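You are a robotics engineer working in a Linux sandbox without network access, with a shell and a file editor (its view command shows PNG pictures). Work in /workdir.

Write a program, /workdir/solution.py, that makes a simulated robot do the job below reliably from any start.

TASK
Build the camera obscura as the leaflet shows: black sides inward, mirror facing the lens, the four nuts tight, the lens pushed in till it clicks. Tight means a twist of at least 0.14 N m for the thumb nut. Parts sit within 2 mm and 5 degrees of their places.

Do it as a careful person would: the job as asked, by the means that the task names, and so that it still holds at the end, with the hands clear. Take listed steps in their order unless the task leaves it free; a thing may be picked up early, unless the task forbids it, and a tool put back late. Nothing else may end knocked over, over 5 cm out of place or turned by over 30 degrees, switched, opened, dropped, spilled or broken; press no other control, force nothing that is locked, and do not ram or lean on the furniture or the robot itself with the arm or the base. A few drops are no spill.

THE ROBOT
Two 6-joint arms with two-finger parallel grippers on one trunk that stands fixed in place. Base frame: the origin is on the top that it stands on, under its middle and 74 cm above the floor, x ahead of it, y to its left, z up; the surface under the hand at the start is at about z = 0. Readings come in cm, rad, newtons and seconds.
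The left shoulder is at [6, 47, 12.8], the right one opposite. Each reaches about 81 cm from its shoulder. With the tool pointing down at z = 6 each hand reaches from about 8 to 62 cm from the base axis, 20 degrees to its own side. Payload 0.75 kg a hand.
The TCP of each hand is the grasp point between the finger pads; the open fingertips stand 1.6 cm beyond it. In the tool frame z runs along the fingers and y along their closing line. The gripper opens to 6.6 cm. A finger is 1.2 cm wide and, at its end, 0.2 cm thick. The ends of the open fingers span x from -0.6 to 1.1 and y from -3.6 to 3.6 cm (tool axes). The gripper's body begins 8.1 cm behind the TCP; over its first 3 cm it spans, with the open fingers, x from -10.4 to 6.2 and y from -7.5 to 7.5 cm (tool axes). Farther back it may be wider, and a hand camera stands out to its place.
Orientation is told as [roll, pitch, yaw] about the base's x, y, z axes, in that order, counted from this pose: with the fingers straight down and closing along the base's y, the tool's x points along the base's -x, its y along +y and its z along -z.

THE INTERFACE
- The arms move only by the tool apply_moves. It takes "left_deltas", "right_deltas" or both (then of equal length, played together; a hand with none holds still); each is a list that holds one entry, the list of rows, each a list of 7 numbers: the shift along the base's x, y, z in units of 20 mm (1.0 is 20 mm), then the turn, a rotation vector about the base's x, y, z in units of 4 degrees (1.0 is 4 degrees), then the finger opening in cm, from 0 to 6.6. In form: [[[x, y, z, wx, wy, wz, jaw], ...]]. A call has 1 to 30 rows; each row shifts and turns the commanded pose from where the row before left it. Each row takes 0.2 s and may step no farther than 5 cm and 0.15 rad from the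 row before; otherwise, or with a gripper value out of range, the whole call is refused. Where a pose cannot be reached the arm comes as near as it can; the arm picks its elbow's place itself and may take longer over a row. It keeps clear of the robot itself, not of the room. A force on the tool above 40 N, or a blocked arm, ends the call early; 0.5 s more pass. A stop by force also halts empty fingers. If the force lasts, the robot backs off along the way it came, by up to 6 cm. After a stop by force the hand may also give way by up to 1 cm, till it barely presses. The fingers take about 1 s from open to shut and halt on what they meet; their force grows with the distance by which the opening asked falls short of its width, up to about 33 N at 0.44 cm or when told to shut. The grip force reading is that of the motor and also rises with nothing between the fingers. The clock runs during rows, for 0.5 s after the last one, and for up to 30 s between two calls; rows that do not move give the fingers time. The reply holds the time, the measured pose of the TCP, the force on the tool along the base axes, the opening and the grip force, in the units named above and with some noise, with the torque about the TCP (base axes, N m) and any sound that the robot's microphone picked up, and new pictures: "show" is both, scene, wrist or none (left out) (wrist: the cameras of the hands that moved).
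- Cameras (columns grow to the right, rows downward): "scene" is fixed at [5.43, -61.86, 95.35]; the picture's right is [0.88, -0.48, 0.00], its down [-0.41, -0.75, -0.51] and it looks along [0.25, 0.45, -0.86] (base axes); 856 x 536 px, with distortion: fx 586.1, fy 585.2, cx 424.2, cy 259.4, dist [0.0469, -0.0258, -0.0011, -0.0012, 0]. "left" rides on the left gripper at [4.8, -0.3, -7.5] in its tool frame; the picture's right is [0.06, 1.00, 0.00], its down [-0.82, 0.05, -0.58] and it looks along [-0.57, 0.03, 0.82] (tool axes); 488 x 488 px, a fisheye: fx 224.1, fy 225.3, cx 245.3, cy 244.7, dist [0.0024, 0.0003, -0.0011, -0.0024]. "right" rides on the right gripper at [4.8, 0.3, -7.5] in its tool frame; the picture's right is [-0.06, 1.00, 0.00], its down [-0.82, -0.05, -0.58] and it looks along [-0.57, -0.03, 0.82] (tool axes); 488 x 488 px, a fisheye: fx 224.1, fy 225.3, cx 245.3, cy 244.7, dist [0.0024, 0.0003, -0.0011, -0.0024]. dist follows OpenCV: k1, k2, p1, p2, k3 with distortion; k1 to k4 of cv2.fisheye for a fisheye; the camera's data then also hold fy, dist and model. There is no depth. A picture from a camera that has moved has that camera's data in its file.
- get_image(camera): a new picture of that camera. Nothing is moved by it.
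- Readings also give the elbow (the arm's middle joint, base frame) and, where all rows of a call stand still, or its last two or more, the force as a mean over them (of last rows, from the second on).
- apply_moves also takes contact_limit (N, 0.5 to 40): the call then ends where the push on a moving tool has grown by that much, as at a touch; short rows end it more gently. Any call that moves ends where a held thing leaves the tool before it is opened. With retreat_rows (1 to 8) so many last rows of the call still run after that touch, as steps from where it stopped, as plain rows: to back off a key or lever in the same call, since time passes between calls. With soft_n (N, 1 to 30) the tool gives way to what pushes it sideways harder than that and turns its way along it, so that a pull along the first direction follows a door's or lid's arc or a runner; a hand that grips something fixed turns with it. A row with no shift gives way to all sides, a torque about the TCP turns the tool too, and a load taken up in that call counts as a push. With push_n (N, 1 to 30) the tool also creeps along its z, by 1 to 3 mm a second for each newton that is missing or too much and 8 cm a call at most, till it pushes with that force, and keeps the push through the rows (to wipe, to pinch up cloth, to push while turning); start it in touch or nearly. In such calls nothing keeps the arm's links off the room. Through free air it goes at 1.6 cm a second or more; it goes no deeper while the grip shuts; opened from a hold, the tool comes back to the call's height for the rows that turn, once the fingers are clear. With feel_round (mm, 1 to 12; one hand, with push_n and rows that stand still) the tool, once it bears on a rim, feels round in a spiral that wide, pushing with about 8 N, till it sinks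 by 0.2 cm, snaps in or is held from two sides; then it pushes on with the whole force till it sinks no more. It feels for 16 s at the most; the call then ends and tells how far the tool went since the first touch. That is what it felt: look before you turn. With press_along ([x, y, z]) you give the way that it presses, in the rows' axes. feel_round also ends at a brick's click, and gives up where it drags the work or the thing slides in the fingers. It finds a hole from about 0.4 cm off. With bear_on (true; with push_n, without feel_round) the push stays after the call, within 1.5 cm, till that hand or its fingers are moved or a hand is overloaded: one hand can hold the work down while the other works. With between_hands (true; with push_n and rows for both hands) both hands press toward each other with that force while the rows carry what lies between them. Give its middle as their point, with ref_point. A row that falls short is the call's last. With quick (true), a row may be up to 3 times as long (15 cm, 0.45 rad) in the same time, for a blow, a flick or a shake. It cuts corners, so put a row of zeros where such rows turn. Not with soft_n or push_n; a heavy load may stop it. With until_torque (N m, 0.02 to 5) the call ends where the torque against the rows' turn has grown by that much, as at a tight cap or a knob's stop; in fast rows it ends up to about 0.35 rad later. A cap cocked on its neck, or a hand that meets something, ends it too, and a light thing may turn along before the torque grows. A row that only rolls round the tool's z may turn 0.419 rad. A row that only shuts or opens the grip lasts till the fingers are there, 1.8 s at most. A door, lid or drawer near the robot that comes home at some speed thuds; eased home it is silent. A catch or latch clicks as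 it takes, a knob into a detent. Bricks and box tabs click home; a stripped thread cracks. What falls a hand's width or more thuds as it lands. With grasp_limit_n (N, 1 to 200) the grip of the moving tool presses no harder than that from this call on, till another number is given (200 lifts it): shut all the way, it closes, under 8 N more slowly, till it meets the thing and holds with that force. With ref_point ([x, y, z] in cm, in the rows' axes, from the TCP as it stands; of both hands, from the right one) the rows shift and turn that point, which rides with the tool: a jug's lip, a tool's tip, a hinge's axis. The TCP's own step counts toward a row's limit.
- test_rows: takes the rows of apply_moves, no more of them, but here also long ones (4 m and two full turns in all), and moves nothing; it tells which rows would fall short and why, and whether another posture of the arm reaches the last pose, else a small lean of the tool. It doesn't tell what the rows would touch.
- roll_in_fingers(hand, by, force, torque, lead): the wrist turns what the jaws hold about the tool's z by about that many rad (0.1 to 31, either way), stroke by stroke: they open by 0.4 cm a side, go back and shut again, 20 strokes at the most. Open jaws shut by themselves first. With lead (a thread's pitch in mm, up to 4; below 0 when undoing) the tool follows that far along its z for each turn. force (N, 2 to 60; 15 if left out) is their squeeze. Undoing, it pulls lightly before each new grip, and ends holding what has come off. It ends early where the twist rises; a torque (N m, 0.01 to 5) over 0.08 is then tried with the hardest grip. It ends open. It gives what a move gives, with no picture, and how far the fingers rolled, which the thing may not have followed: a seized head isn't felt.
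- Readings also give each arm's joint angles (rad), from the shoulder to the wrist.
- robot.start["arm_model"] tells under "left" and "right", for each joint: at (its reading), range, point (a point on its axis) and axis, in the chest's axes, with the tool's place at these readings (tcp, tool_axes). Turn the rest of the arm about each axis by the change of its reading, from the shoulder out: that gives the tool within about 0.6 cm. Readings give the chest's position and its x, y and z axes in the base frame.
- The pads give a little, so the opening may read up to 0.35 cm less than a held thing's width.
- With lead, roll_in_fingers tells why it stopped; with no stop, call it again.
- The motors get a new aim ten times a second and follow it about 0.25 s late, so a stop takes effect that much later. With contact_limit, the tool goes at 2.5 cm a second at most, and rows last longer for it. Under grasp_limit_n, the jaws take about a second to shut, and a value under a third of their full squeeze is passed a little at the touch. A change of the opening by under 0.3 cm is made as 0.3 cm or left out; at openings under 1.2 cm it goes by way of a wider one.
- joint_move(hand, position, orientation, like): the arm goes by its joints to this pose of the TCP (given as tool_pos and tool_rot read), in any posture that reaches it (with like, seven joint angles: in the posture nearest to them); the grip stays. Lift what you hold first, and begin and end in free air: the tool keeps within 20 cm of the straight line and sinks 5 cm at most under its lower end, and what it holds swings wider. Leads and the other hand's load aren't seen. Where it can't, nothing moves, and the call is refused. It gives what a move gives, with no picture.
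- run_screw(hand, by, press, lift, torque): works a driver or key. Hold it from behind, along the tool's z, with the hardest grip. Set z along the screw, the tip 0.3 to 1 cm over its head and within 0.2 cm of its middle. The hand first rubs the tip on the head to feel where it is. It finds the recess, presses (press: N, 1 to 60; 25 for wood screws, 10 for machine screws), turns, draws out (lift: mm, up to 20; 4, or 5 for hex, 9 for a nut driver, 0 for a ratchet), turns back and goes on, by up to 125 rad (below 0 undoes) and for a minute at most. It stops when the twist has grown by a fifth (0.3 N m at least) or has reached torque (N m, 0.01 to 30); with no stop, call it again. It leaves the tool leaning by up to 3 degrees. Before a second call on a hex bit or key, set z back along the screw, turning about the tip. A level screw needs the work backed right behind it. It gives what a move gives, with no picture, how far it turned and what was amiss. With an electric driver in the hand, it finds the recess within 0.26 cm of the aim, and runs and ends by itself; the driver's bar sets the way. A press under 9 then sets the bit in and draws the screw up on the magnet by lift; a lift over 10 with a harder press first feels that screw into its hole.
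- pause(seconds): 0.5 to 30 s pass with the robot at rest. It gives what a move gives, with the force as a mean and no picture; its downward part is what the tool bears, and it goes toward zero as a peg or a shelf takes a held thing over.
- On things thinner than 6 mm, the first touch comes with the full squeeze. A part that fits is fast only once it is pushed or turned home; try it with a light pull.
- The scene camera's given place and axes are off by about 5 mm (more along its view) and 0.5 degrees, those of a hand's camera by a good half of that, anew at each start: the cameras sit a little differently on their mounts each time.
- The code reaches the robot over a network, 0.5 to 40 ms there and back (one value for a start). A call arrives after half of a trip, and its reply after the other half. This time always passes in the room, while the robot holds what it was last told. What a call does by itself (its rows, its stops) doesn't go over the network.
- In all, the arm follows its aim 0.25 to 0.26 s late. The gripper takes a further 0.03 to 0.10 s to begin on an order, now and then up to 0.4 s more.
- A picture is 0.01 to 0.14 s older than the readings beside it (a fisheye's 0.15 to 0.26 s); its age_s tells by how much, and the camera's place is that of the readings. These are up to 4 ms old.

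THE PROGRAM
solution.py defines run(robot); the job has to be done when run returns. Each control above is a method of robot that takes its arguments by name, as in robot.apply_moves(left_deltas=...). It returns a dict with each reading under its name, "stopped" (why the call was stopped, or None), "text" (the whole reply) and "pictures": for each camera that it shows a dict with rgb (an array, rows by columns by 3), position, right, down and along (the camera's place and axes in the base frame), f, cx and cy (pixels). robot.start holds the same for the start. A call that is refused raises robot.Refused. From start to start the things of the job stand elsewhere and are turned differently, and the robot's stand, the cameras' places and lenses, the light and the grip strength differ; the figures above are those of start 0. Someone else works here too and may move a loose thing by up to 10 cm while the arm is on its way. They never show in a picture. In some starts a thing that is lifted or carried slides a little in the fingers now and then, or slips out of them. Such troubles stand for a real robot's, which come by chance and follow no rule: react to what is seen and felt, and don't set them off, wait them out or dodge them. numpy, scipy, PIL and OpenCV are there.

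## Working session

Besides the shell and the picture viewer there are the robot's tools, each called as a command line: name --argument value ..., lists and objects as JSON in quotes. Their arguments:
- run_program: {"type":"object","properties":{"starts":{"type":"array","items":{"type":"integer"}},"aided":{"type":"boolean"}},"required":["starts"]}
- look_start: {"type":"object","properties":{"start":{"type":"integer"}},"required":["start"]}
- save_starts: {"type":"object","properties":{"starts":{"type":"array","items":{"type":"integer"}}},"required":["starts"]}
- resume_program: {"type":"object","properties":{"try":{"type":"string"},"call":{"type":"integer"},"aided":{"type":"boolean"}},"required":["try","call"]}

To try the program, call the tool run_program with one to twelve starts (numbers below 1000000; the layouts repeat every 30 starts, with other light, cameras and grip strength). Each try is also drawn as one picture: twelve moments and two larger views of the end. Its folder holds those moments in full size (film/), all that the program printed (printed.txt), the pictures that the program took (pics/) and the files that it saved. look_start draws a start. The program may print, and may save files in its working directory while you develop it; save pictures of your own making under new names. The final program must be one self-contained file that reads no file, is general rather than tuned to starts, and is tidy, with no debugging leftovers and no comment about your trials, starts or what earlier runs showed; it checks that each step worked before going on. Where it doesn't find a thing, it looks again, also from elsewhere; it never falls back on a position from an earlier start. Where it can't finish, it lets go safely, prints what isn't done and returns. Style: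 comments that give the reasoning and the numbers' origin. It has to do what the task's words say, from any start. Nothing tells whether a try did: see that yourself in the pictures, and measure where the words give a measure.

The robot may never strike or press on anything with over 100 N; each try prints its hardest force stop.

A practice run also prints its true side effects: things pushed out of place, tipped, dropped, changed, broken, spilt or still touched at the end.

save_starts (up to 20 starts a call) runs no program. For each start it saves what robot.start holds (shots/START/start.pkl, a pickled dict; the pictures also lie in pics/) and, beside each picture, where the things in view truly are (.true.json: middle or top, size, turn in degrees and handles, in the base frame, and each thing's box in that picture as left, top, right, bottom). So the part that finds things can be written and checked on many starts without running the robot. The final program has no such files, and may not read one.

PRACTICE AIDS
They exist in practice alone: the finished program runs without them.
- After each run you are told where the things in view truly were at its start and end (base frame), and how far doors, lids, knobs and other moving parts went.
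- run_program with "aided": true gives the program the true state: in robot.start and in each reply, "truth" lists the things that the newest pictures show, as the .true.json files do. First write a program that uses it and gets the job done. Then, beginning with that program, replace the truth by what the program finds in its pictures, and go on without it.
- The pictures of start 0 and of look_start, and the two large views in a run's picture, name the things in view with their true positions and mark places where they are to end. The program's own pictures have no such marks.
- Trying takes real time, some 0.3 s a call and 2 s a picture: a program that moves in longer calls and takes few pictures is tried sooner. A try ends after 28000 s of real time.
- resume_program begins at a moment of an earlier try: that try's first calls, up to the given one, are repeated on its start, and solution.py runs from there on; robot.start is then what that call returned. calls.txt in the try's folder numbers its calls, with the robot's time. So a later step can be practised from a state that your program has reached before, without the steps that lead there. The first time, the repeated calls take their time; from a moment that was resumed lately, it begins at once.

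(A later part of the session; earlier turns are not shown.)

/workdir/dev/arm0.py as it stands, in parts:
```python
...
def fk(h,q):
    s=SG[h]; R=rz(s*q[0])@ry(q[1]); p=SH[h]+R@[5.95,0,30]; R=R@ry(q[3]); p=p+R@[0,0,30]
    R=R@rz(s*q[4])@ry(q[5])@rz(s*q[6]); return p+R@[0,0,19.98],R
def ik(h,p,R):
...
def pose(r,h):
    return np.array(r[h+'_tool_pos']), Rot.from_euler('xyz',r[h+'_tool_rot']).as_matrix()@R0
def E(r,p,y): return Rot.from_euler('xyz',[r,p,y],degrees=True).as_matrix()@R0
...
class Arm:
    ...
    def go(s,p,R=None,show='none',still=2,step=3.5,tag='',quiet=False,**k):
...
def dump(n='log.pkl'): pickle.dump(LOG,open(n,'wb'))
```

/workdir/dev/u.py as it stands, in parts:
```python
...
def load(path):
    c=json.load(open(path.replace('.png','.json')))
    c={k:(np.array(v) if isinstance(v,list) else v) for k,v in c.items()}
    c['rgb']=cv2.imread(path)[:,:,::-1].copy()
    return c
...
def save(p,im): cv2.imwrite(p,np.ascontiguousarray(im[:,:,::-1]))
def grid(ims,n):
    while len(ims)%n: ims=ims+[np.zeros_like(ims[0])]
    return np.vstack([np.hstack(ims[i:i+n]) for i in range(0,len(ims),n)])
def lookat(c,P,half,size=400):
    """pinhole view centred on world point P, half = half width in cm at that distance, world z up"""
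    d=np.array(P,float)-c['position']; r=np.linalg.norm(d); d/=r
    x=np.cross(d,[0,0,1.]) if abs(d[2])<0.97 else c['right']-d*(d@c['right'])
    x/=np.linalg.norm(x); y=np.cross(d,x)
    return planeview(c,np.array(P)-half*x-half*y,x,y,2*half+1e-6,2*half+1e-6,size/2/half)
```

View /workdir/dev/a.png

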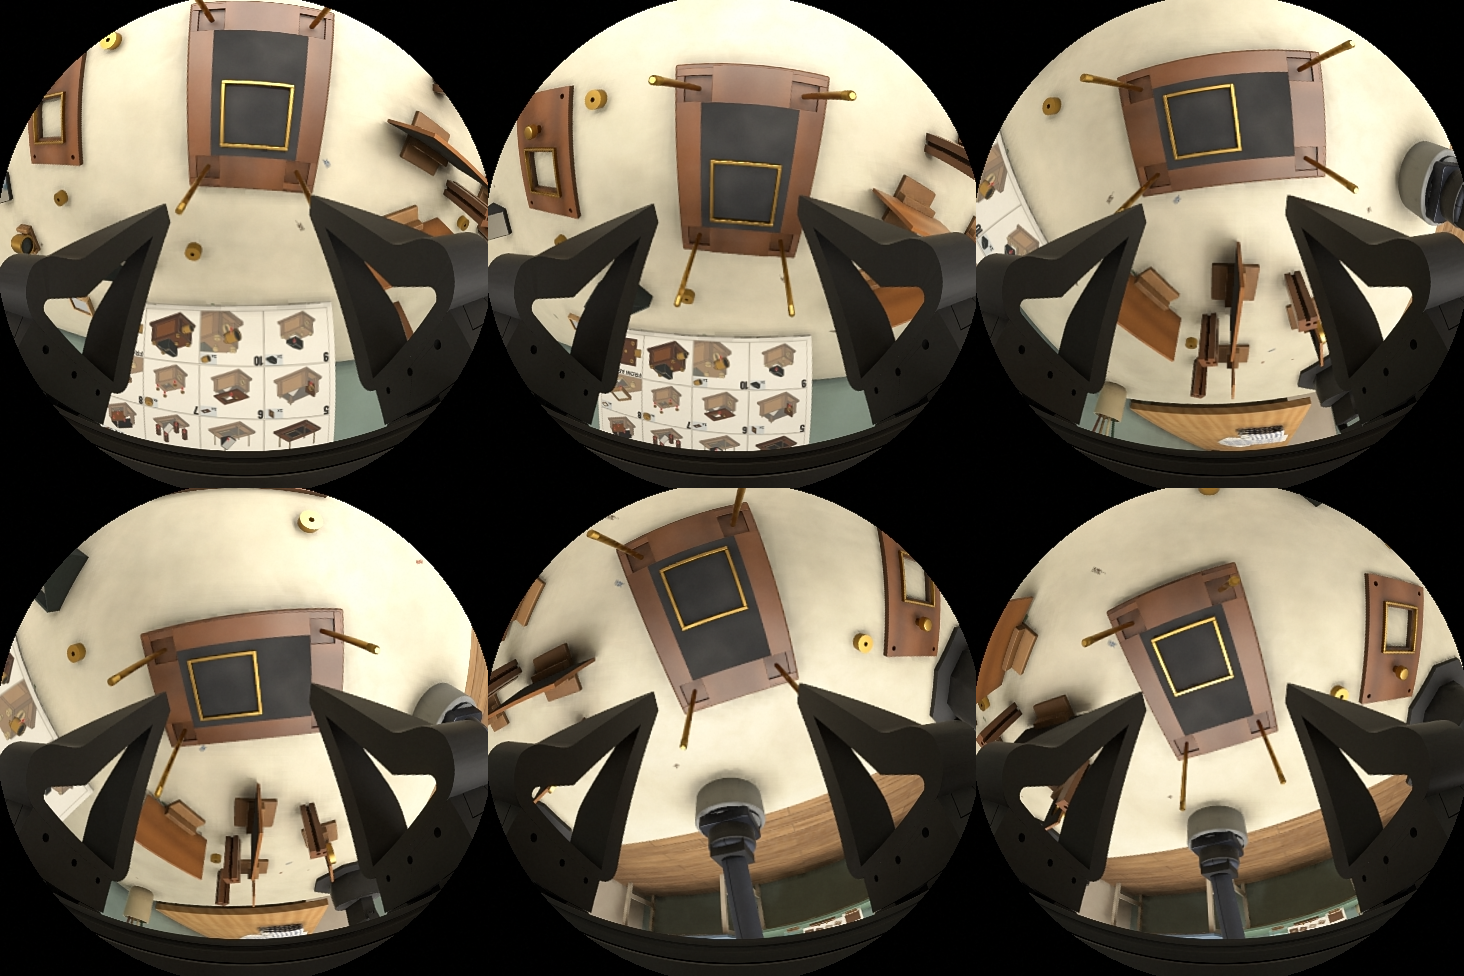

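```bash
cd /workdir/dev; python3 -c "
from u import *
import pickle
L=pickle.load(open('../runs/005_start0/log.pkl','rb'))
def P(tag): return [r['pictures'][r['hand']] for r in L if r['tag']==tag]
b=P('base')
save('a.png',grid([lookat(b[1],[25.4,-7.8,2],11,750),lookat(b[3],[25.4,-7.8,2],11,750)],2))
save('b.png',grid([lookat(c,[32.2,18.8,6],4.5,380) for c in P('post')[:4]]+[lookat(c,[16.6,20.3,4.6],6.5,380) for c in P('board')[:4]]+[lookat(c,[16.6,20.3,4.6],6.5,380) for c in P('board')[4:]]+[lookat(c,[30.4,29.8,4.6],6.5,380) for c in P('end')[1::2][:2]],4))
"
```

```text
(no output)
```

View /workdir/dev/a.png

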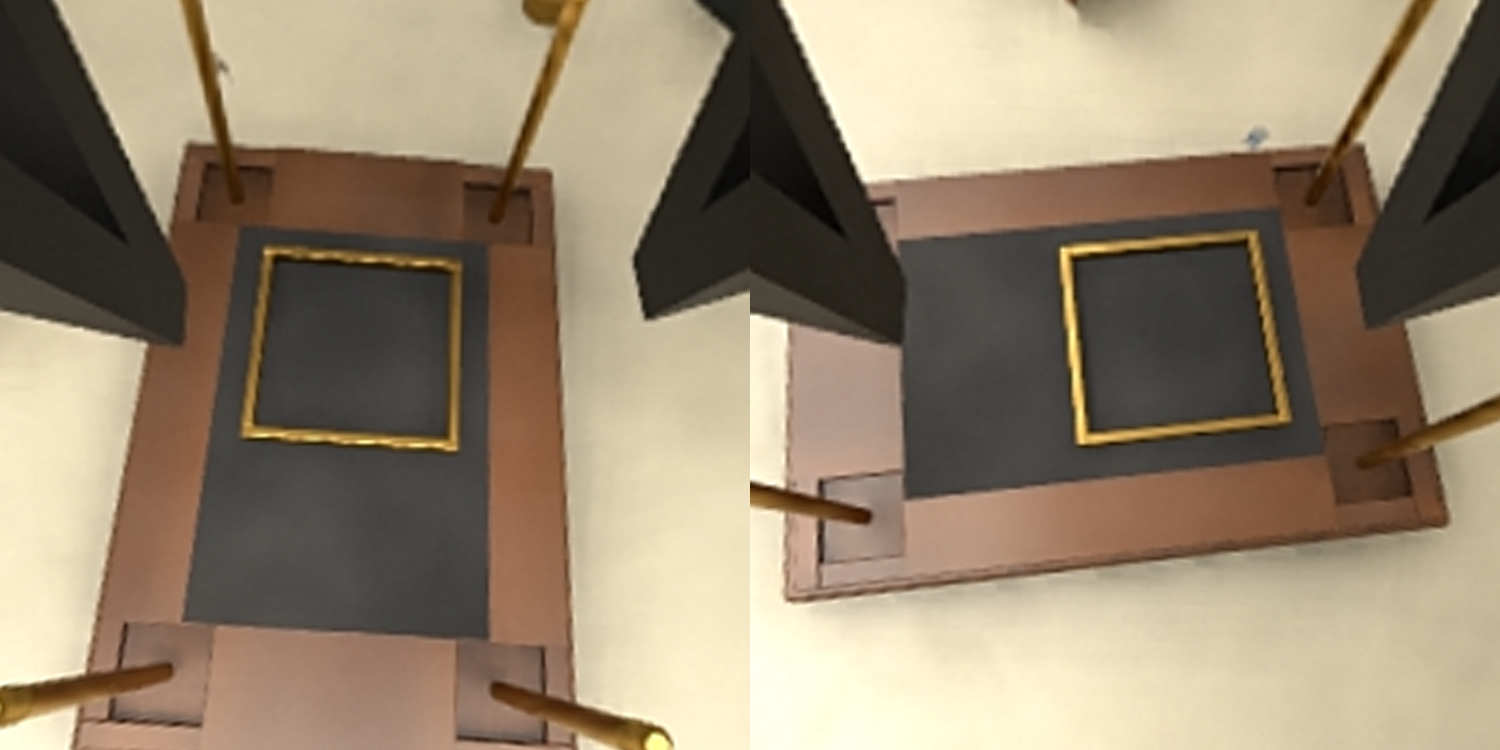

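View /workdir/dev/b.png

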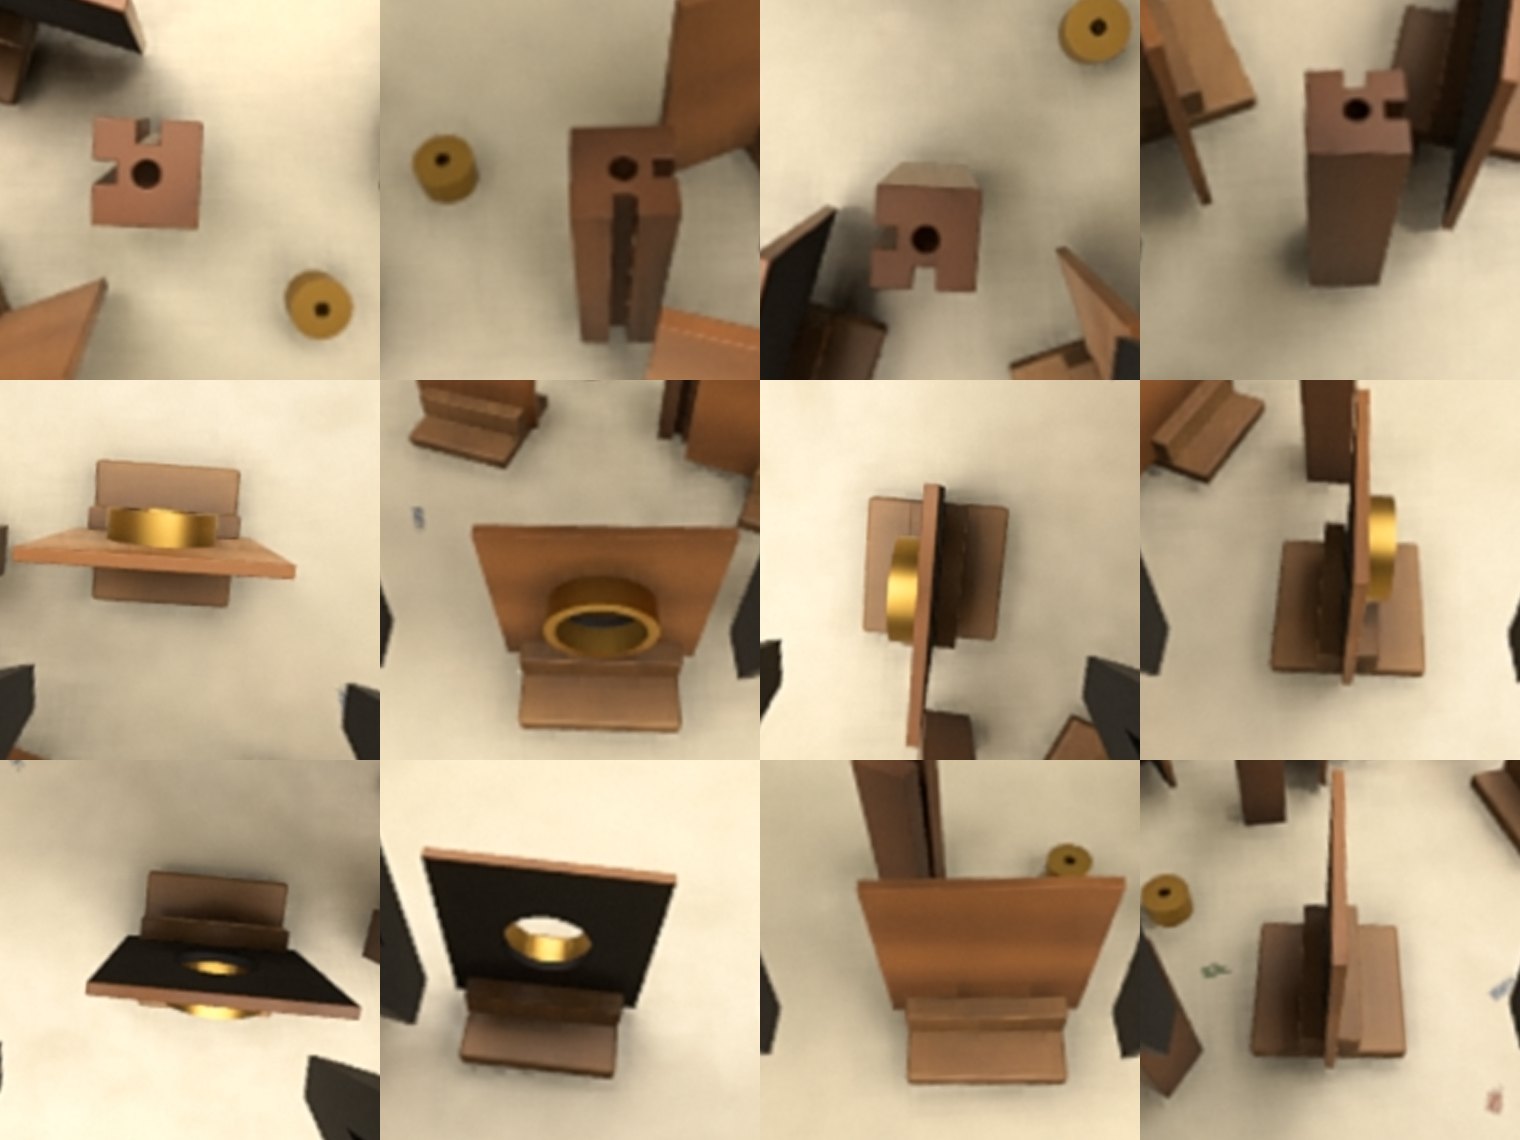

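```bash
cd /workdir/dev; python3 -c "
from u import *
import pickle
L=pickle.load(open('../runs/005_start0/log.pkl','rb'))
def P(tag): return [r['pictures'][r['hand']] for r in L if r['tag']==tag]
S=300
ims=[lookat(c,[21.8,-32.9,1],10,S) for c in [P('top')[i] for i in (1,2,3,5)]]+[lookat(c,[35.1,-35.2,.6],2.5,S) for c in P('nut')[1:]]
ims+=[lookat(c,[44.3,-26.4,2.8],6.5,S) for c in [P('hood')[i] for i in (0,1,2,3,5)]]
ims+=[lookat(c,[43.5,-49,2.5],6,S) for c in [P('lens')[i] for i in (0,1,2,3,5)]]
ims+=[lookat(c,[26.9,-45.6,3],6,S) for c in [P('mirror')[i] for i in (0,2,5)]]
ims+=[lookat(c,[59.4,-44.5,.7],5,S) for c in [P('screen')[i] for i in (0,1)]]
save('a.png',grid(ims,5))
"
```

```text
(no output)
```

View /workdir/dev/a.png

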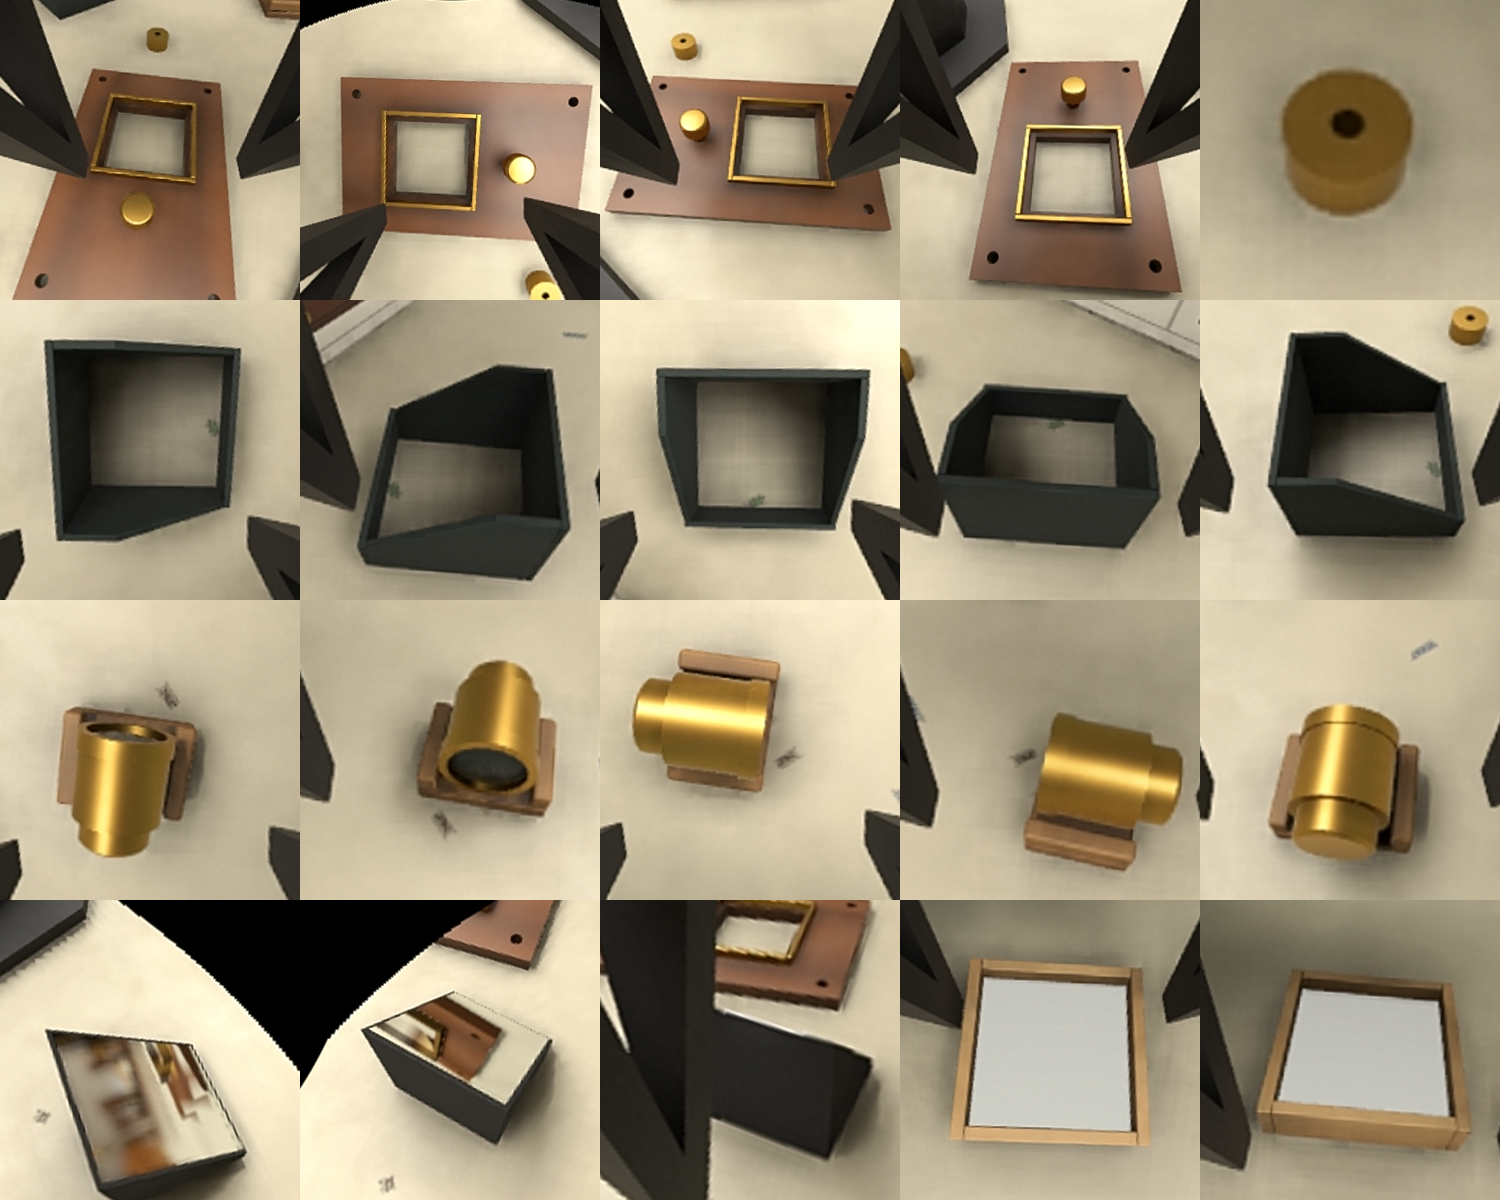

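```bash
cd /workdir; cat > solution.py <<'E'
import sys; sys.path.insert(0,'/workdir/dev')
from arm0 import *
def run(robot):
    L=Arm(robot,'left'); R=Arm(robot,'right')
    L.go([33,40,22],E(0,0,0))
    for P in ([28,-12,19],[28,-40,14]):
        R.go(P,E(0,0,20))
        q0=ik('right',R.p,R.R)
        for j in (0,1,3,4,5,6):
            st=0.006 if j<4 else 0.012
            for k in [1,2,3,4,5,6,5,4,3,2,1,0,-1,-2,-3,-4,-5,-6,-5,-4,-3,-2,-1,0]:
                q=q0.copy(); q[j]+=k*st
                r=R.go(*fk('right',q),still=0,quiet=True,tag=('j',j,k,q))
        for i in range(3):
            r=robot.pause(seconds=3); print(r['right_tool_pos'],r['right_tool_rot'],r['right_mean force'])
    # push the base at its edge with shut fingers
    R.jaw=0
    R.go([25,-19,16],E(0,0,0)); R.go([25,-19,2.2]); R.go([25,-19,1.9])
    for y in (-17,-16,-15,-14,-13,-12,-11):
        r=R.go([25,y,1.9]); print(r['text'].split('\n')[-4:])
    R.go([25,-19,2.2]); R.go([25,-19,16],show='both')
    dump()
E
```

```text
(no output)
```

run_program --starts '[0]'

```text
start 0: the program ran to its end; ended at 255 s after 309 calls; force stops 0; side effects: none; picture: runs/006_start0/film.png
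truly, at the start (base frame, cm): camera base middle [25.4, -7.8, 5.5], turned -3.0 degrees; mirror block middle [30.5, -53.0, 3.1], turned -109.0 degrees; grooved post middle [55.8, 18.9, 4.0], turned -66.0 degrees; grooved post middle [19.7, 12.7, 4.0], turned -174.0 degrees; grooved post middle [37.1, 32.0, 4.0], turned -128.0 degrees; grooved post middle [32.2, 18.8, 4.0], turned -178.0 degrees; side panel middle [27.5, 11.8, 4.6], turned -102.0 degrees; side panel middle [39.4, 11.5, 4.6], turned -65.0 degrees; end panel middle [30.4, 29.8, 4.6], turned -99.0 degrees; lens board middle [16.6, 20.3, 4.6], turned -80.0 degrees; top plate middle [21.8, -32.9, 1.4], turned -11.0 degrees; frosted screen middle [59.4, -44.5, 0.7], turned -105.0 degrees; viewing hood middle [44.3, -26.4, 2.8], turned 35.0 degrees; thumb nut middle [36.9, 24.7, 0.6], turned 29.0 degrees; thumb nut middle [35.1, -35.2, 0.6], turned 101.0 degrees; thumb nut middle [43.6, -15.5, 0.6], turned -164.0 degrees
truly, at the end (base frame, cm): camera base middle [25.6, -6.2, 5.5], turned -2.0 degrees; mirror block middle [30.5, -53.0, 3.1], turned -109.0 degrees; grooved post middle [55.8, 18.9, 4.0], turned -66.0 degrees; grooved post middle [19.7, 12.7, 4.0], turned -174.0 degrees; grooved post middle [37.1, 32.0, 4.0], turned -128.0 degrees; grooved post middle [32.2, 18.8, 4.0], turned -178.0 degrees; side panel middle [27.5, 11.8, 4.6], turned -102.0 degrees; side panel middle [39.4, 11.5, 4.6], turned -65.0 degrees; end panel middle [30.4, 29.8, 4.6], turned -99.0 degrees; lens board middle [16.6, 20.3, 4.6], turned -80.0 degrees; top plate middle [21.8, -32.9, 1.4], turned -11.0 degrees; frosted screen middle [59.4, -44.5, 0.7], turned -105.0 degrees; viewing hood middle [44.3, -26.4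, 2.8], turned 35.0 degrees; thumb nut middle [36.9, 24.7, 0.6], turned 29.0 degrees; thumb nut middle [35.1, -35.2, 0.6], turned 101.0 degrees; thumb nut middle [43.6, -15.5, 0.6], turned -164.0 degrees
08] [1.2, 1.0, 3.7] None 244.2
right  cmd [ 25.  -17.    1.9] err [-0.17 -0.47  0.8 ] [ 0.802 -0.402 -0.112] [-3.9, -6.0, 0.1] None 245.3
['right_elbow: [12.01, -37.6, 41.3]', "right joints allow a turn about the tool's z of: [1.92, -4.014]", 'chest position: [-0.01, 0.0, 12.8]', 'chest axes: [[1.0, 0.0, 0.0], [0.0, 1.0, 0.0], [0.0, 0.0, 1.0]]']
right  cmd [ 25.  -16.    1.9] err [-0.31 -0.45  0.7 ] [ 0.802 -0.402 -0.112] [-3.6, -5.9, -0.2] None 246.4
['right_elbow: [12.2, -36.9, 41.01]', "right joints allow a turn about the tool's z of: [1.92, -4.014]", 'chest position: [-0.01, 0.0, 12.8]', 'chest axes: [[1.0, 0.0, 0.0], [0.0, 1.0, 0.0], [0.0, 0.0, 1.0]]']
right  cmd [ 25.  -15.    1.9] err [-0.34 -0.39  0.63] [ 0.687 -0.287 -0.113] [-3.3, -6.1, -0.1] None 247.5
['right_elbow: [12.4, -36.2, 40.68]', "right joints allow a turn about the tool's z of: [1.92, -4.014]", 'chest position: [-0.01, 0.0, 12.8]', 'chest axes: [[1.0, 0.0, 0.0], [0.0, 1.0, 0.0], [0.0, 0.0, 1.0]]']
right  cmd [ 25.  -14.    1.9] err [-0.23 -0.58  0.67] [ 0.802 -0.402 -0.112] [-2.9, -5.5, 0.7] None 248.7
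['right_elbow: [12.61, -35.71, 40.38]', "right joints allow a turn about the tool's z of: [1.92, -4.014]", 'chest position: [-0.01, 0.0, 12.8]', 'chest axes: [[1.0, 0.0, 0.0], [0.0, 1.0, 0.0], [0.0, 0.0, 1.0]]']
right  cmd [ 25.  -13.    1.9] err [-0.28 -0.98  0.6 ] [ 0.114 -0.287 -0.286] [-4.4, -14.1, 4.9] None 249.8
['right_elbow: [12.7, -35.1, 40.2]', "right joints allow a turn about the tool's z of: [1.92, -4.014]", 'chest position: [-0.01, 0.0, 12.8]', 'chest axes: [[1.0, 0.0, 0.0], [0.0, 1.0, 0.0], [0.0, 0.0, 1.0]]']
right  cmd [ 25.  -12.    1.9] err [-0.09 -1.11  0.69] [-0.689 -0.399 -0.403] [-5.2, -19.5, 10.8] None 250.9
['right_elbow: [12.91, -34.39, 39.82]', "right joints allow a turn about the tool's z of: [1.92, -4.014]", 'chest position: [-0.01, 0.0, 12.8]', 'chest axes: [[1.0, 0.0, 0.0001], [0.0, 1.0, -0.0001], [-0.0001, 0.0001, 1.0]]']
right  cmd [ 25.  -11.    1.9] err [ 0.05 -1.2   0.73] [-0.919 -0.512 -0.52 ] [-4.3, -19.4, 11.2] None 252.1
['right_elbow: [13.09, -33.81, 39.41]', "right joints allow a turn about the tool's z of: [1.92, -4.014]", 'chest position: [-0.01, 0.0, 12.8]', 'chest axes: [[1.0, 0.0, 0.0001], [0.0, 1.0, -0.0001], [-0.0001, 0.0001, 1.0]]']
right  cmd [ 25.  -19.    2.2] err [-0.43 -0.16 -0.09] [-0.63   0.113  0.23 ] [3.8, 7.2, -2.9] None 253.6
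right  cmd [ 25. -19.  16.] err [-0.41 -0.26 -0.61] [-1.032  0.4    0.118] [-0.3, 0.7, -4.5] None 255.3
```

```bash
cd /workdir; d=$(ls -d runs/* | tail -1); echo $d; cd dev; python3 - <<E
from arm0 import *
L=pickle.load(open('../$d/log.pkl','rb'))
last=None
for r in L:
    if isinstance(r['tag'],tuple):
        _,j,k,q=r['tag']
        qm=ik('right',*pose(r,'right'))
        if j!=last: print('\nJ',j,q,'all err',(qm-q)*1000); last=j
        print(f"{k}:{(qm[j]-q[j])*1000:.1f}",end=' ')
E
```

```text
runs/006_start0

J 0 [1.016 0.187 0.    1.457 0.    1.498 0.661] all err [-8.562 18.29   0.    -0.555  7.684  0.358 -3.171]
1:-8.6 2:-11.5 3:-4.7 4:-7.3 5:-7.4 6:-6.9 5:-0.9 4:0.7 3:0.9 2:0.7 1:0.2 0:0.0 -1:2.0 -2:0.0 -3:-1.6 -4:2.2 -5:-1.0 -6:4.2 -5:-2.6 -4:-4.2 -3:-5.8 -2:-6.3 -1:-2.9 0:-4.7 
J 1 [1.01  0.193 0.    1.457 0.    1.498 0.661] all err [-3.255  4.711  0.    -2.457  3.968  0.073  1.495]
1:4.7 2:-1.5 3:-7.5 4:-13.7 5:-19.7 6:-22.9 5:-17.4 4:-11.0 3:-4.5 2:2.1 1:8.0 0:14.3 -1:18.9 -2:21.2 -3:23.5 -4:22.6 -5:21.0 -6:25.7 -5:18.8 -4:12.3 -3:6.1 -2:-0.3 -1:-6.2 0:-12.5 
J 3 [1.01  0.187 0.    1.463 0.    1.498 0.661] all err [ -1.992 -11.725   0.     -2.528   6.702   0.553  -2.396]
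1:-2.5 2:-4.3 3:-0.4 4:-3.2 5:1.2 6:-0.8 5:7.5 4:9.8 3:12.5 2:9.7 1:3.8 0:10.1 -1:5.4 -2:9.9 -3:11.4 -4:7.3 -5:11.0 -6:6.3 -5:0.2 -4:-4.7 -3:-0.9 -2:1.1 -1:-1.1 0:0.1 
J 4 [1.01  0.187 0.    1.457 0.012 1.498 0.661] all err [-2.943 -9.286  0.     0.494  0.933  2.587 -1.728]
1:0.9 2:-1.2 3:1.8 4:-1.0 5:4.3 6:-0.7 5:7.7 4:6.9 3:8.8 2:13.0 1:7.8 0:6.8 -1:11.8 -2:8.7 -3:7.7 -4:6.3 -5:9.5 -6:7.1 -5:4.6 -4:-0.9 -3:6.5 -2:2.4 -1:-1.4 0:3.4 
J 5 [1.01  0.187 0.    1.457 0.    1.51  0.661] all err [-1.47  -9.02   0.     7.082  4.218 -9.52  -3.698]
1:-9.5 2:-2.4 3:-1.8 4:-0.8 5:-2.6 6:-1.8 5:3.6 4:5.8 3:5.0 2:8.6 1:1.5 0:9.3 -1:9.9 -2:-1.8 -3:9.9 -4:7.2 -5:2.8 -6:1.9 -5:-5.0 -4:3.4 -3:0.7 -2:-4.9 -1:-1.3 0:-5.8 
J 6 [1.01  0.187 0.    1.457 0.    1.498 0.673] all err [-2.244 -7.57   0.     2.112  6.666 -2.274 -9.665]
1:-9.7 2:-7.6 3:-6.2 4:-9.8 5:-5.1 6:-5.1 5:6.3 4:5.0 3:3.2 2:0.3 1:5.5 0:0.5 -1:5.7 -2:3.7 -3:4.6 -4:1.1 -5:4.6 -6:0.6 -5:-11.5 -4:-11.8 -3:-10.7 -2:-10.1 -1:-4.7 0:-3.7 
J 0 [ 0.314 -0.379  0.     2.251  0.     1.27  -0.041] all err [-24.251   0.578   0.    -10.43   16.939  21.925 -25.856]
1:-24.3 2:-18.5 3:-18.7 4:-17.3 5:-17.3 6:-17.1 5:-11.9 4:-8.6 3:-10.1 2:-11.9 1:-12.6 0:-13.1 -1:-13.5 -2:-10.4 -3:-10.1 -4:-9.2 -5:-9.5 -6:-11.7 -5:-17.7 -4:-21.5 -3:-18.3 -2:-18.6 -1:-17.9 0:-21.4 
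J 1 [ 0.308 -0.373  0.     2.251  0.     1.27  -0.041] all err [-20.942 -11.302   0.     -8.098  21.267  23.639 -21.71 ]
1:-11.3 2:-17.3 3:-23.4 4:-27.1 5:-28.6 6:-32.0 5:-26.3 4:-20.1 3:-13.7 2:-9.0 1:-3.1 0:-3.2 -1:2.7 -2:-2.8 -3:2.8 -4:2.0 -5:3.1 -6:3.3 -5:-2.9 -4:-9.9 -3:-15.8 -2:-21.5 -1:-25.6 0:-25.6 
J 3 [ 0.308 -0.379  0.     2.257  0.     1.27  -0.041] all err [-19.652 -23.468   0.    -14.629  21.319  24.385 -25.419]
1:-14.6 2:-12.8 3:-14.0 4:-16.5 5:-16.9 6:-16.8 5:-10.0 4:-8.0 3:-2.8 2:-1.0 1:0.5 0:-1.5 -1:-1.4 -2:2.1 -3:-2.8 -4:0.4 -5:-1.9 -6:-1.5 -5:-9.2 -4:-14.4 -3:-14.3 -2:-13.8 -1:-15.4 0:-13.5 
J 4 [ 0.308 -0.379  0.     2.251  0.012  1.27  -0.041] all err [-16.142 -18.909   0.    -12.447  15.636  21.906 -21.706]
1:15.6 2:16.0 3:15.4 4:8.5 5:14.2 6:18.9 5:23.4 4:22.9 3:24.4 2:22.9 1:26.7 0:24.0 -1:21.5 -2:22.1 -3:23.7 -4:25.3 -5:25.9 -6:26.5 -5:14.5 -4:14.0 -3:20.8 -2:14.0 -1:16.7 0:11.0 
J 5 [ 0.308 -0.379  0.     2.251  0.     1.282 -0.041] all err [-18.295 -16.436   0.     -9.035  17.766  12.574 -26.087]
1:12.6 2:13.3 3:21.4 4:18.5 5:18.3 6:19.6 5:27.1 4:27.6 3:26.7 2:27.7 1:28.3 0:23.8 -1:25.2 -2:26.5 -3:28.1 -4:27.7 -5:22.3 -6:23.9 -5:15.9 -4:10.7 -3:17.3 -2:10.2 -1:17.8 0:14.9 
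J 6 [ 0.308 -0.379  0.     2.251  0.     1.27  -0.029] all err [-17.39  -15.907   0.     -8.389  19.837  23.326 -27.772]
1:-27.8 2:-21.3 3:-28.4 4:-23.4 5:-26.5 6:-23.5 5:-16.5 4:-19.5 3:-16.8 2:-22.4 1:-15.8 0:-20.8 -1:-15.9 -2:-22.1 -3:-18.0 -4:-17.5 -5:-15.1 -6:-17.5 -5:-32.7 -4:-19.4 -3:-25.0 -2:-25.2 -1:-27.2 0:-24.0 
```

```bash
cd /workdir; d=runs/006_start0; head -14 $d/printed.txt | cut -c1-150; cd dev; cat >> arm0.py <<'E'
def jac(h,q):
    p0,R0_=fk(h,q); J=[]
    for j in (0,1,3,4,5,6):
        d=np.array(q,float); d[j]+=1e-6; p,R=fk(h,d)
        J.append(np.r_[(p-p0)/1e-6/100,Rot.from_matrix(R@R0_.T).as_rotvec()/1e-6])
    return np.array(J).T
E
python3 - <<E
from arm0 import *
L=pickle.load(open('../$d/log.pkl','rb'))
n=0
for r in L:
    if isinstance(r['tag'],tuple):
        _,j,k,q=r['tag']
        qm=ik('right',*pose(r,'right'))
        tau=jac('right',qm).T@np.r_[r['right_wrist_force'],r['right_wrist_torque']]
        n+=1
        if n<48 and (n<25 or n%2): print(j,k,np.round((qm-q)[[0,1,3,4,5,6]]*1000,1),np.round((np.array(r['right_joint angles'])-qm)[[0,1,3,4,5,6]]*1000,1),np.round(tau,2),r['clock'])
E
```

```text
left  cmd [33. 40. 22.] err [ 0.1  -0.16  0.18] [-0.288  0.687  0.288] [6.5, -2.7, 3.9] None 2.5
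right  cmd [ 28. -12.  19.] err [ 0.23 -0.02 -0.75] [-0.639  0.927 -0.288] [5.7, 8.3, 2.6] None 4.1
[27.91, -12.12, 19.24] [0.003, 0.002, 0.349] [0.57, 0.72, 0.52]
[27.9, -12.13, 19.22] [0.003, 0.003, 0.349] [0.34, 0.32, 0.11]
[27.9, -12.16, 19.2] [0.003, 0.003, 0.349] [0.25, 0.32, 0.15]
right  cmd [ 28. -40.  14.] err [-0.08 -0.18  0.3 ] [ 0.7    0.925 -0.009] [6.5, 2.5, 0.5] None 122.8
[27.81, -40.11, 14.57] [0.017, -0.004, 0.351] [0.6, 0.05, 0.38]
[27.8, -40.12, 14.57] [0.017, -0.004, 0.351] [0.54, 0.11, 0.23]
[27.8, -40.12, 14.56] [0.017, -0.004, 0.351] [0.59, 0.01, 0.1]
right  cmd [ 25. -19.  16.] err [-0.08 -0.56  0.39] [ 0.802 -0.402 -0.112] [-4.1, -5.7, -2.0] None 241.3
right  cmd [ 25.  -19.    2.2] err [ 0.02 -0.27  1.03] [ 1.203 -0.689 -0.107] [1.8, 0.6, 2.9] None 243.0
right  cmd [ 25.  -19.    1.9] err [ 0.04 -0.23  1.09] [ 1.088 -0.689 -0.108] [1.2, 1.0, 3.7] None 244.2
right  cmd [ 25.  -17.    1.9] err [-0.17 -0.47  0.8 ] [ 0.802 -0.402 -0.112] [-3.9, -6.0, 0.1] None 245.3
['right_elbow: [12.01, -37.6, 41.3]', "right joints allow a turn about the tool's z of: [1.92, -4.014]", 'chest position: [-0.01, 0.0, 12.8]', 'chest 
0 1 [-8.6 18.3 -0.6  7.7  0.4 -3.2] [-0.1 -1.2  0.5 -0.7 -1.  -1.4] [ 0.19 -0.34 -2.87  0.04 -1.85 -0.03] 4.8
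0 2 [-11.5  17.9   0.7   8.6  -2.5  -4.2] [ 0.9 -0.8  1.3  0.4  0.8 -0.4] [-0.34 -0.06 -2.43 -0.21 -1.64  0.02] 5.5
0 3 [-4.7 17.1  1.4  4.5  2.  -3.1] [ 0.1  0.   0.5  0.5  1.4 -1.5] [-0.41  0.62 -1.23 -0.18 -1.24  0.01] 6.5
0 4 [-7.3 17.   1.   4.5  2.6 -2.7] [-0.3  0.1  1.   0.5  0.8 -1.8] [ 0.05  0.98 -0.88 -0.02 -1.16  0.03] 7.2
0 5 [-7.4 17.2 -0.   6.1  2.1 -2.9] [ 0.8 -0.1  2.  -1.1 -0.8  0.4] [-0.34  0.07 -1.74 -0.18 -1.22  0.01] 7.9
0 6 [-6.9 16.2  1.7  5.5  0.6 -2.3] [-0.8  0.9  0.3 -0.5  0.7 -0.2] [-0.51  0.61 -1.33 -0.3  -1.18  0.01] 8.6
0 5 [-0.9 16.2  1.7  5.5  0.6 -2.3] [-0.8 -1.1  0.3 -0.5 -1.3 -2.2] [-0.16  0.38 -2.03 -0.12 -1.61 -0.01] 9.4
0 4 [ 0.7 15.4  1.8  5.8 -1.4 -5.8] [ 0.7 -0.3  0.2 -0.8 -0.2 -0.8] [ 0.31 -0.15 -2.35  0.08 -1.58 -0.04] 10.1
0 3 [ 0.9 14.6  3.3  4.8 -0.1 -4.5] [-0.5  0.6 -1.4  0.2  1.5 -2. ] [-0.12  1.1   0.05 -0.13 -0.66  0.  ] 10.8
0 2 [ 0.7 14.4  2.9  5.8 -1.5 -5.7] [ 0.6 -0.2 -0.9  1.2  0.9 -0.8] [ 0.43 -0.08 -2.48  0.15 -1.69  0.02] 11.6
0 1 [ 0.2 14.3  2.6  6.1  2.4 -5.3] [ 0.2 -0.2  1.3  0.9 -1.  -1.2] [ 0.52  0.57 -0.35  0.18 -0.69 -0.03] 12.3
0 0 [ 0.  14.2  2.5  7.6  1.4 -6.6] [-0.7 -0.1  1.4 -0.6 -0.1  0. ] [ 0.44  0.36 -1.11  0.18 -0.88  0.01] 13.0
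0 -1 [ 2.  13.6  2.3  3.6  0.3 -6.2] [-0.7  0.5  1.6  1.4 -0.9 -0.3] [ 0.16  0.   -1.64  0.13 -1.08 -0.06] 13.7
0 -2 [ 0.  13.6  1.   4.5  5.9 -5.4] [-0.6 -1.5  2.9  0.5 -0.6 -1.2] [ 0.33  0.67 -0.52  0.11 -0.66  0.01] 14.5
0 -3 [-1.6 12.6  2.7  7.6  2.8 -6.2] [-0.1 -0.5  1.2  1.4  0.5 -1.4] [-0.33  0.4  -0.97 -0.2  -0.84  0.  ] 15.2
0 -4 [ 2.2 11.7  3.6  5.8  0.5 -5.2] [ 0.2  0.4  0.4 -0.8  0.9 -1.3] [ 0.05  0.67 -0.85  0.1  -0.93 -0.01] 15.9
0 -5 [-1.  12.5  2.2  7.3  6.2 -5.6] [ 0.4 -0.4  1.8 -0.3  0.1 -1. ] [-0.37  1.53  1.63 -0.23  0.25  0.01] 16.6
0 -6 [ 4.2 12.   1.2  4.5  7.3 -2.1] [-0.8  0.1  0.8  0.5 -1.  -0.4] [ 0.19  1.68  1.65  0.12  0.38 -0.03] 17.4
0 -5 [-2.6 11.6  0.8  6.1  6.9 -2.1] [-0.  -1.5  1.2  0.9 -0.6 -0.5] [-0.11  1.12  1.41 -0.04  0.46  0.03] 18.1
0 -4 [-4.2 10.1  2.1  5.3  2.7 -0.6] [-0.4 -0.  -2.1 -0.3  2.6 -1.9] [-0.19  0.76 -0.16 -0.07 -0.41  0.02] 18.8
0 -3 [-5.8 11.2 -3.4  5.9  7.9 -1.2] [ 0.1 -1.1  0.4  1.1 -1.6 -1.4] [-0.29  1.56  1.95 -0.2   0.49  0.03] 19.6
0 -2 [-6.3 10.6 -4.2  7.5  8.1  0.2] [-0.3 -0.5  1.2 -0.5  0.2 -0.8] [ 0.13  0.46  0.1   0.04 -0.12  0.03] 20.3
0 -1 [-2.9 10.3 -4.5  4.7  8.3  0.8] [-0.7 -0.2 -0.5  0.3  0.  -1.4] [-0.32  0.31 -0.14 -0.14 -0.19 -0.02] 21.0
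0 0 [-4.7 10.6 -5.3  4.7  8.8 -0. ] [ 0.1 -0.5  0.2  0.3 -0.4 -0.5] [-0.27  0.07 -1.32 -0.16 -0.95  0.02] 21.7
1 1 [-3.3  4.7 -2.5  4.   0.1  1.5] [-1.4 -0.6  1.4  1.  -0.7 -2.1] [-0.37 -0.55 -2.25 -0.18 -1.27  0.03] 22.5
1 3 [-3.4 -7.5 -1.2  4.2  2.6 -3.7] [-1.2 -0.4  1.1  0.8  0.8 -0.8] [ 0.06 -0.41 -0.63 -0.01 -0.27 -0.03] 23.9
1 5 [ -4.3 -19.7   0.1   6.2   2.5  -4.7] [-0.4 -0.2 -0.2 -1.2  0.9  0.1] [-0.09 -1.15 -0.89 -0.02  0.01  0.03] 25.4
1 5 [ -3.  -17.4   5.1   4.9   0.1  -3.4] [-1.6  1.6 -1.2  0.1  1.3 -1.2] [ 0.3  -0.95 -1.09  0.13 -0.27 -0.03] 26.8
1 3 [-2.7 -4.5  3.5  4.5  3.6 -3. ] [ 0.   0.6  0.5  0.5 -0.2 -1.5] [-0.42  0.1  -0.07 -0.24  0.   -0.03] 28.3
1 1 [-3.4  8.   2.2  6.9  7.5 -4. ] [ 0.8  0.1  1.8  0.1 -1.2 -0.6] [-0.08  0.88  0.71 -0.1   0.05 -0.01] 29.8
1 -1 [-2.7 18.9  2.5  4.9  2.2 -3.1] [ 0.1 -0.8 -0.6  0.1  1.1 -1.5] [ 0.13  0.69 -1.15  0.1  -1.13 -0.  ] 31.2
1 -3 [-2.5 23.5  1.1  6.6  8.4 -2.9] [-0.1 -0.4  0.8  0.4 -0.1 -1.6] [-0.01  1.74  0.84 -0.03 -0.44  0.03] 32.7
1 -5 [-3.1 21.   2.4  5.6  2.3 -3.4] [ 0.4  0.1 -2.4 -0.6  1.  -1.2] [-0.02  1.06 -0.4   0.03 -0.91 -0.03] 34.1
1 -5 [-2.2 18.8  0.5  6.4 -0.5 -2.6] [-0.4  0.3 -0.5  0.6 -0.1 -2. ] [-0.62  0.07 -1.83 -0.3  -1.3   0.03] 35.6
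1 -3 [-2.7  6.1  1.   7.7  1.1 -3.2] [ 0.1  1.  -1.1  1.3  0.2 -1.4] [-0.29  0.27 -0.25 -0.18 -0.46 -0.  ] 37.0
1 -1 [-2.8 -6.2  1.9  8.  -2.1 -3.3] [ 0.1  0.4  0.1  1.   0.5 -1.3] [ 0.13 -0.1  -0.37  0.05 -0.23  0.01] 38.5
```

```bash
cd /workdir; cat > solution.py <<'E'
import sys; sys.path.insert(0,'/workdir/dev')
from arm0 import *
def run(robot):
    L=Arm(robot,'left'); R=Arm(robot,'right')
    L.go([33,40,22],E(0,0,0))
    R.go([28,-12,19],E(0,0,20))
    for i in range(14): R.go(R.p,still=0,tag='zero')
    for i in range(3): R.go(R.p,still=10,tag='zero10')
    for i in range(12): R.go(R.p+[0.05,0,0],still=0,tag='x+')
    for i in range(20): R.go(R.p-[0.05,0,0],still=0,tag='x-')
    for i in range(3):
        R.go([28,-40,14],still=4); R.go(R.p,still=20); R.go([28,-12,19],still=4); R.go(R.p,still=20)
    dump()
E
```

```text
(no output)
```

run_program --starts '[3]'

```text
start 3: the program ran to its end; ended at 92 s after 63 calls; force stops 0; side effects: none; picture: runs/007_start3/film.png
truly, at the start (base frame, cm): camera base middle [18.8, -1.8, 5.5], turned -87.0 degrees; mirror block middle [19.6, -34.3, 3.1], turned -83.0 degrees; grooved post middle [35.3, 26.0, 4.0], turned -70.0 degrees; grooved post middle [15.1, 27.5, 4.0], turned 111.0 degrees; grooved post middle [40.4, 22.2, 4.0], turned 61.0 degrees; grooved post middle [8.1, 29.2, 4.0], turned -19.0 degrees; side panel middle [15.0, 16.2, 4.6], turned -57.0 degrees; side panel middle [25.0, 18.9, 4.6], turned -59.0 degrees; end panel middle [32.1, 33.5, 4.6], turned -93.0 degrees; lens board middle [21.3, 36.1, 4.6], turned -104.0 degrees; top plate middle [1.9, -16.2, 1.4], turned -72.0 degrees; frosted screen middle [30.0, -49.8, 0.7], turned -44.0 degrees; viewing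 hood middle [41.3, 0.1, 2.8], turned 3.0 degrees; thumb nut middle [36.3, 8.0, 0.6], turned 74.0 degrees; thumb nut middle [47.6, -18.1, 0.6], turned -162.0 degrees; thumb nut middle [40.3, -35.9, 0.6], turned 31.0 degrees
truly, at the end (base frame, cm): camera base middle [18.8, -1.8, 5.5], turned -87.0 degrees; mirror block middle [19.6, -34.3, 3.1], turned -83.0 degrees; grooved post middle [35.3, 26.0, 4.0], turned -70.0 degrees; grooved post middle [15.1, 27.5, 4.0], turned 111.0 degrees; grooved post middle [40.4, 22.2, 4.0], turned 61.0 degrees; grooved post middle [8.1, 29.2, 4.0], turned -19.0 degrees; side panel middle [15.0, 16.2, 4.6], turned -57.0 degrees; side panel middle [25.0, 18.9, 4.6], turned -59.0 degrees; end panel middle [32.1, 33.5, 4.6], turned -93.0 degrees; lens board middle [21.3, 36.1, 4.6], turned -104.0 degrees; top plate middle [1.9, -16.2, 1.4], turned -72.0 degrees; frosted screen middle [30.0, -49.8, 0.7], turned -44.0 degrees; viewing hood middle [41.3, 0.1, 2.8], turned 3.0 degrees; thumb nut middle [36.3, 8.0, 0.6], turned 74.0 degrees; thumb nut middle [47.6, -18.1, 0.6], turned -162.0 degrees; thumb nut middle [40.3, -35.9, 0.6], turned 31.0 degrees
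d [ 28.15 -12.    19.  ] err [ 0.1  -0.05 -0.2 ] [-0.352  0.299 -0.06 ] [3.2, 3.1, 0.9] None 37.0
right x- cmd [ 28.1 -12.   19. ] err [ 0.14 -0.05 -0.2 ] [-0.352  0.299 -0.06 ] [1.1, 3.3, 0.0] None 37.7
right x- cmd [ 28.05 -12.    19.  ] err [ 0.11 -0.02 -0.2 ] [-0.352  0.299 -0.06 ] [2.0, 2.5, 0.9] None 38.4
right x- cmd [ 28. -12.  19.] err [ 0.15 -0.02 -0.2 ] [-0.352  0.299 -0.06 ] [4.4, 5.5, 2.6] None 39.1
right x- cmd [ 27.95 -12.    19.  ] err [ 0.15  0.   -0.22] [-0.352  0.299 -0.06 ] [4.5, 5.6, 2.8] None 39.8
right x- cmd [ 27.9 -12.   19. ] err [ 0.13  0.   -0.23] [-0.372  0.353 -0.06 ] [2.7, 3.6, 1.1] None 40.5
right x- cmd [ 27.85 -12.    19.  ] err [ 0.17 -0.01 -0.23] [-0.372  0.353 -0.06 ] [5.5, 5.7, 3.0] None 41.3
right x- cmd [ 27.8 -12.   19. ] err [ 0.16  0.03 -0.22] [-0.372  0.353 -0.06 ] [4.4, 6.1, 2.4] None 42.0
right x- cmd [ 27.75 -12.    19.  ] err [ 0.19  0.02 -0.22] [-0.426  0.333 -0.06 ] [2.8, 4.9, 1.9] None 42.7
right x- cmd [ 27.7 -12.   19. ] err [ 0.21  0.03 -0.22] [-0.426  0.333 -0.06 ] [4.3, 5.0, 1.1] None 43.4
right x- cmd [ 27.65 -12.    19.  ] err [ 0.24  0.05 -0.25] [-0.426  0.333 -0.06 ] [3.7, 5.2, 2.0] None 44.1
right x- cmd [ 27.6 -12.   19. ] err [ 0.24  0.07 -0.25] [-0.426  0.333 -0.06 ] [4.5, 5.7, 2.5] None 44.8
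right  cmd [ 28. -40.  14.] err [-0.08  0.18  0.41] [ 0.431  0.827 -0.122] [6.7, 3.4, 1.9] None 47.9
right  cmd [ 28. -40.  14.] err [-0.13  0.15  0.37] [ 0.431  0.827 -0.122] [4.4, 1.3, 0.4] None 52.7
right  cmd [ 28. -12.  19.] err [-0.05 -0.52  0.46] [ 0.436 -0.025 -0.118] [-4.4, -8.2, -3.8] None 55.8
right  cmd [ 28. -12.  19.] err [-0.04 -0.46  0.54] [ 0.582 -0.093 -0.117] [-3.5, -5.5, -2.4] None 60.5
right  cmd [ 28. -40.  14.] err [-0.04 -0.13  0.29] [ 0.431  0.827 -0.065] [6.0, 2.2, 1.4] None 63.6
right  cmd [ 28. -40.  14.] err [-0.1  -0.17  0.25] [ 0.431  0.827 -0.065] [4.7, 2.7, 1.3] None 68.3
right  cmd [ 28. -12.  19.] err [-0.22 -0.44  0.53] [ 0.436 -0.025 -0.118] [-4.3, -7.8, -4.6] None 71.4
right  cmd [ 28. -12.  19.] err [-0.17 -0.35  0.61] [ 0.582 -0.093 -0.117] [-3.8, -4.7, -2.8] None 76.1
right  cmd [ 28. -40.  14.] err [-0.03 -0.09  0.56] [0.704 0.745 0.164] [5.8, 2.8, 2.0] None 79.2
right  cmd [ 28. -40.  14.] err [-0.08 -0.17  0.54] [0.704 0.745 0.164] [4.2, 2.2, 1.4] None 84.0
right  cmd [ 28. -12.  19.] err [-0.22 -0.5   0.26] [ 0.637 -0.072  0.227] [-4.8, -7.4, -4.0] None 87.1
right  cmd [ 28. -12.  19.] err [-0.2  -0.42  0.34] [ 0.637 -0.072  0.227] [-3.1, -5.0, -3.8] None 91.8
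```

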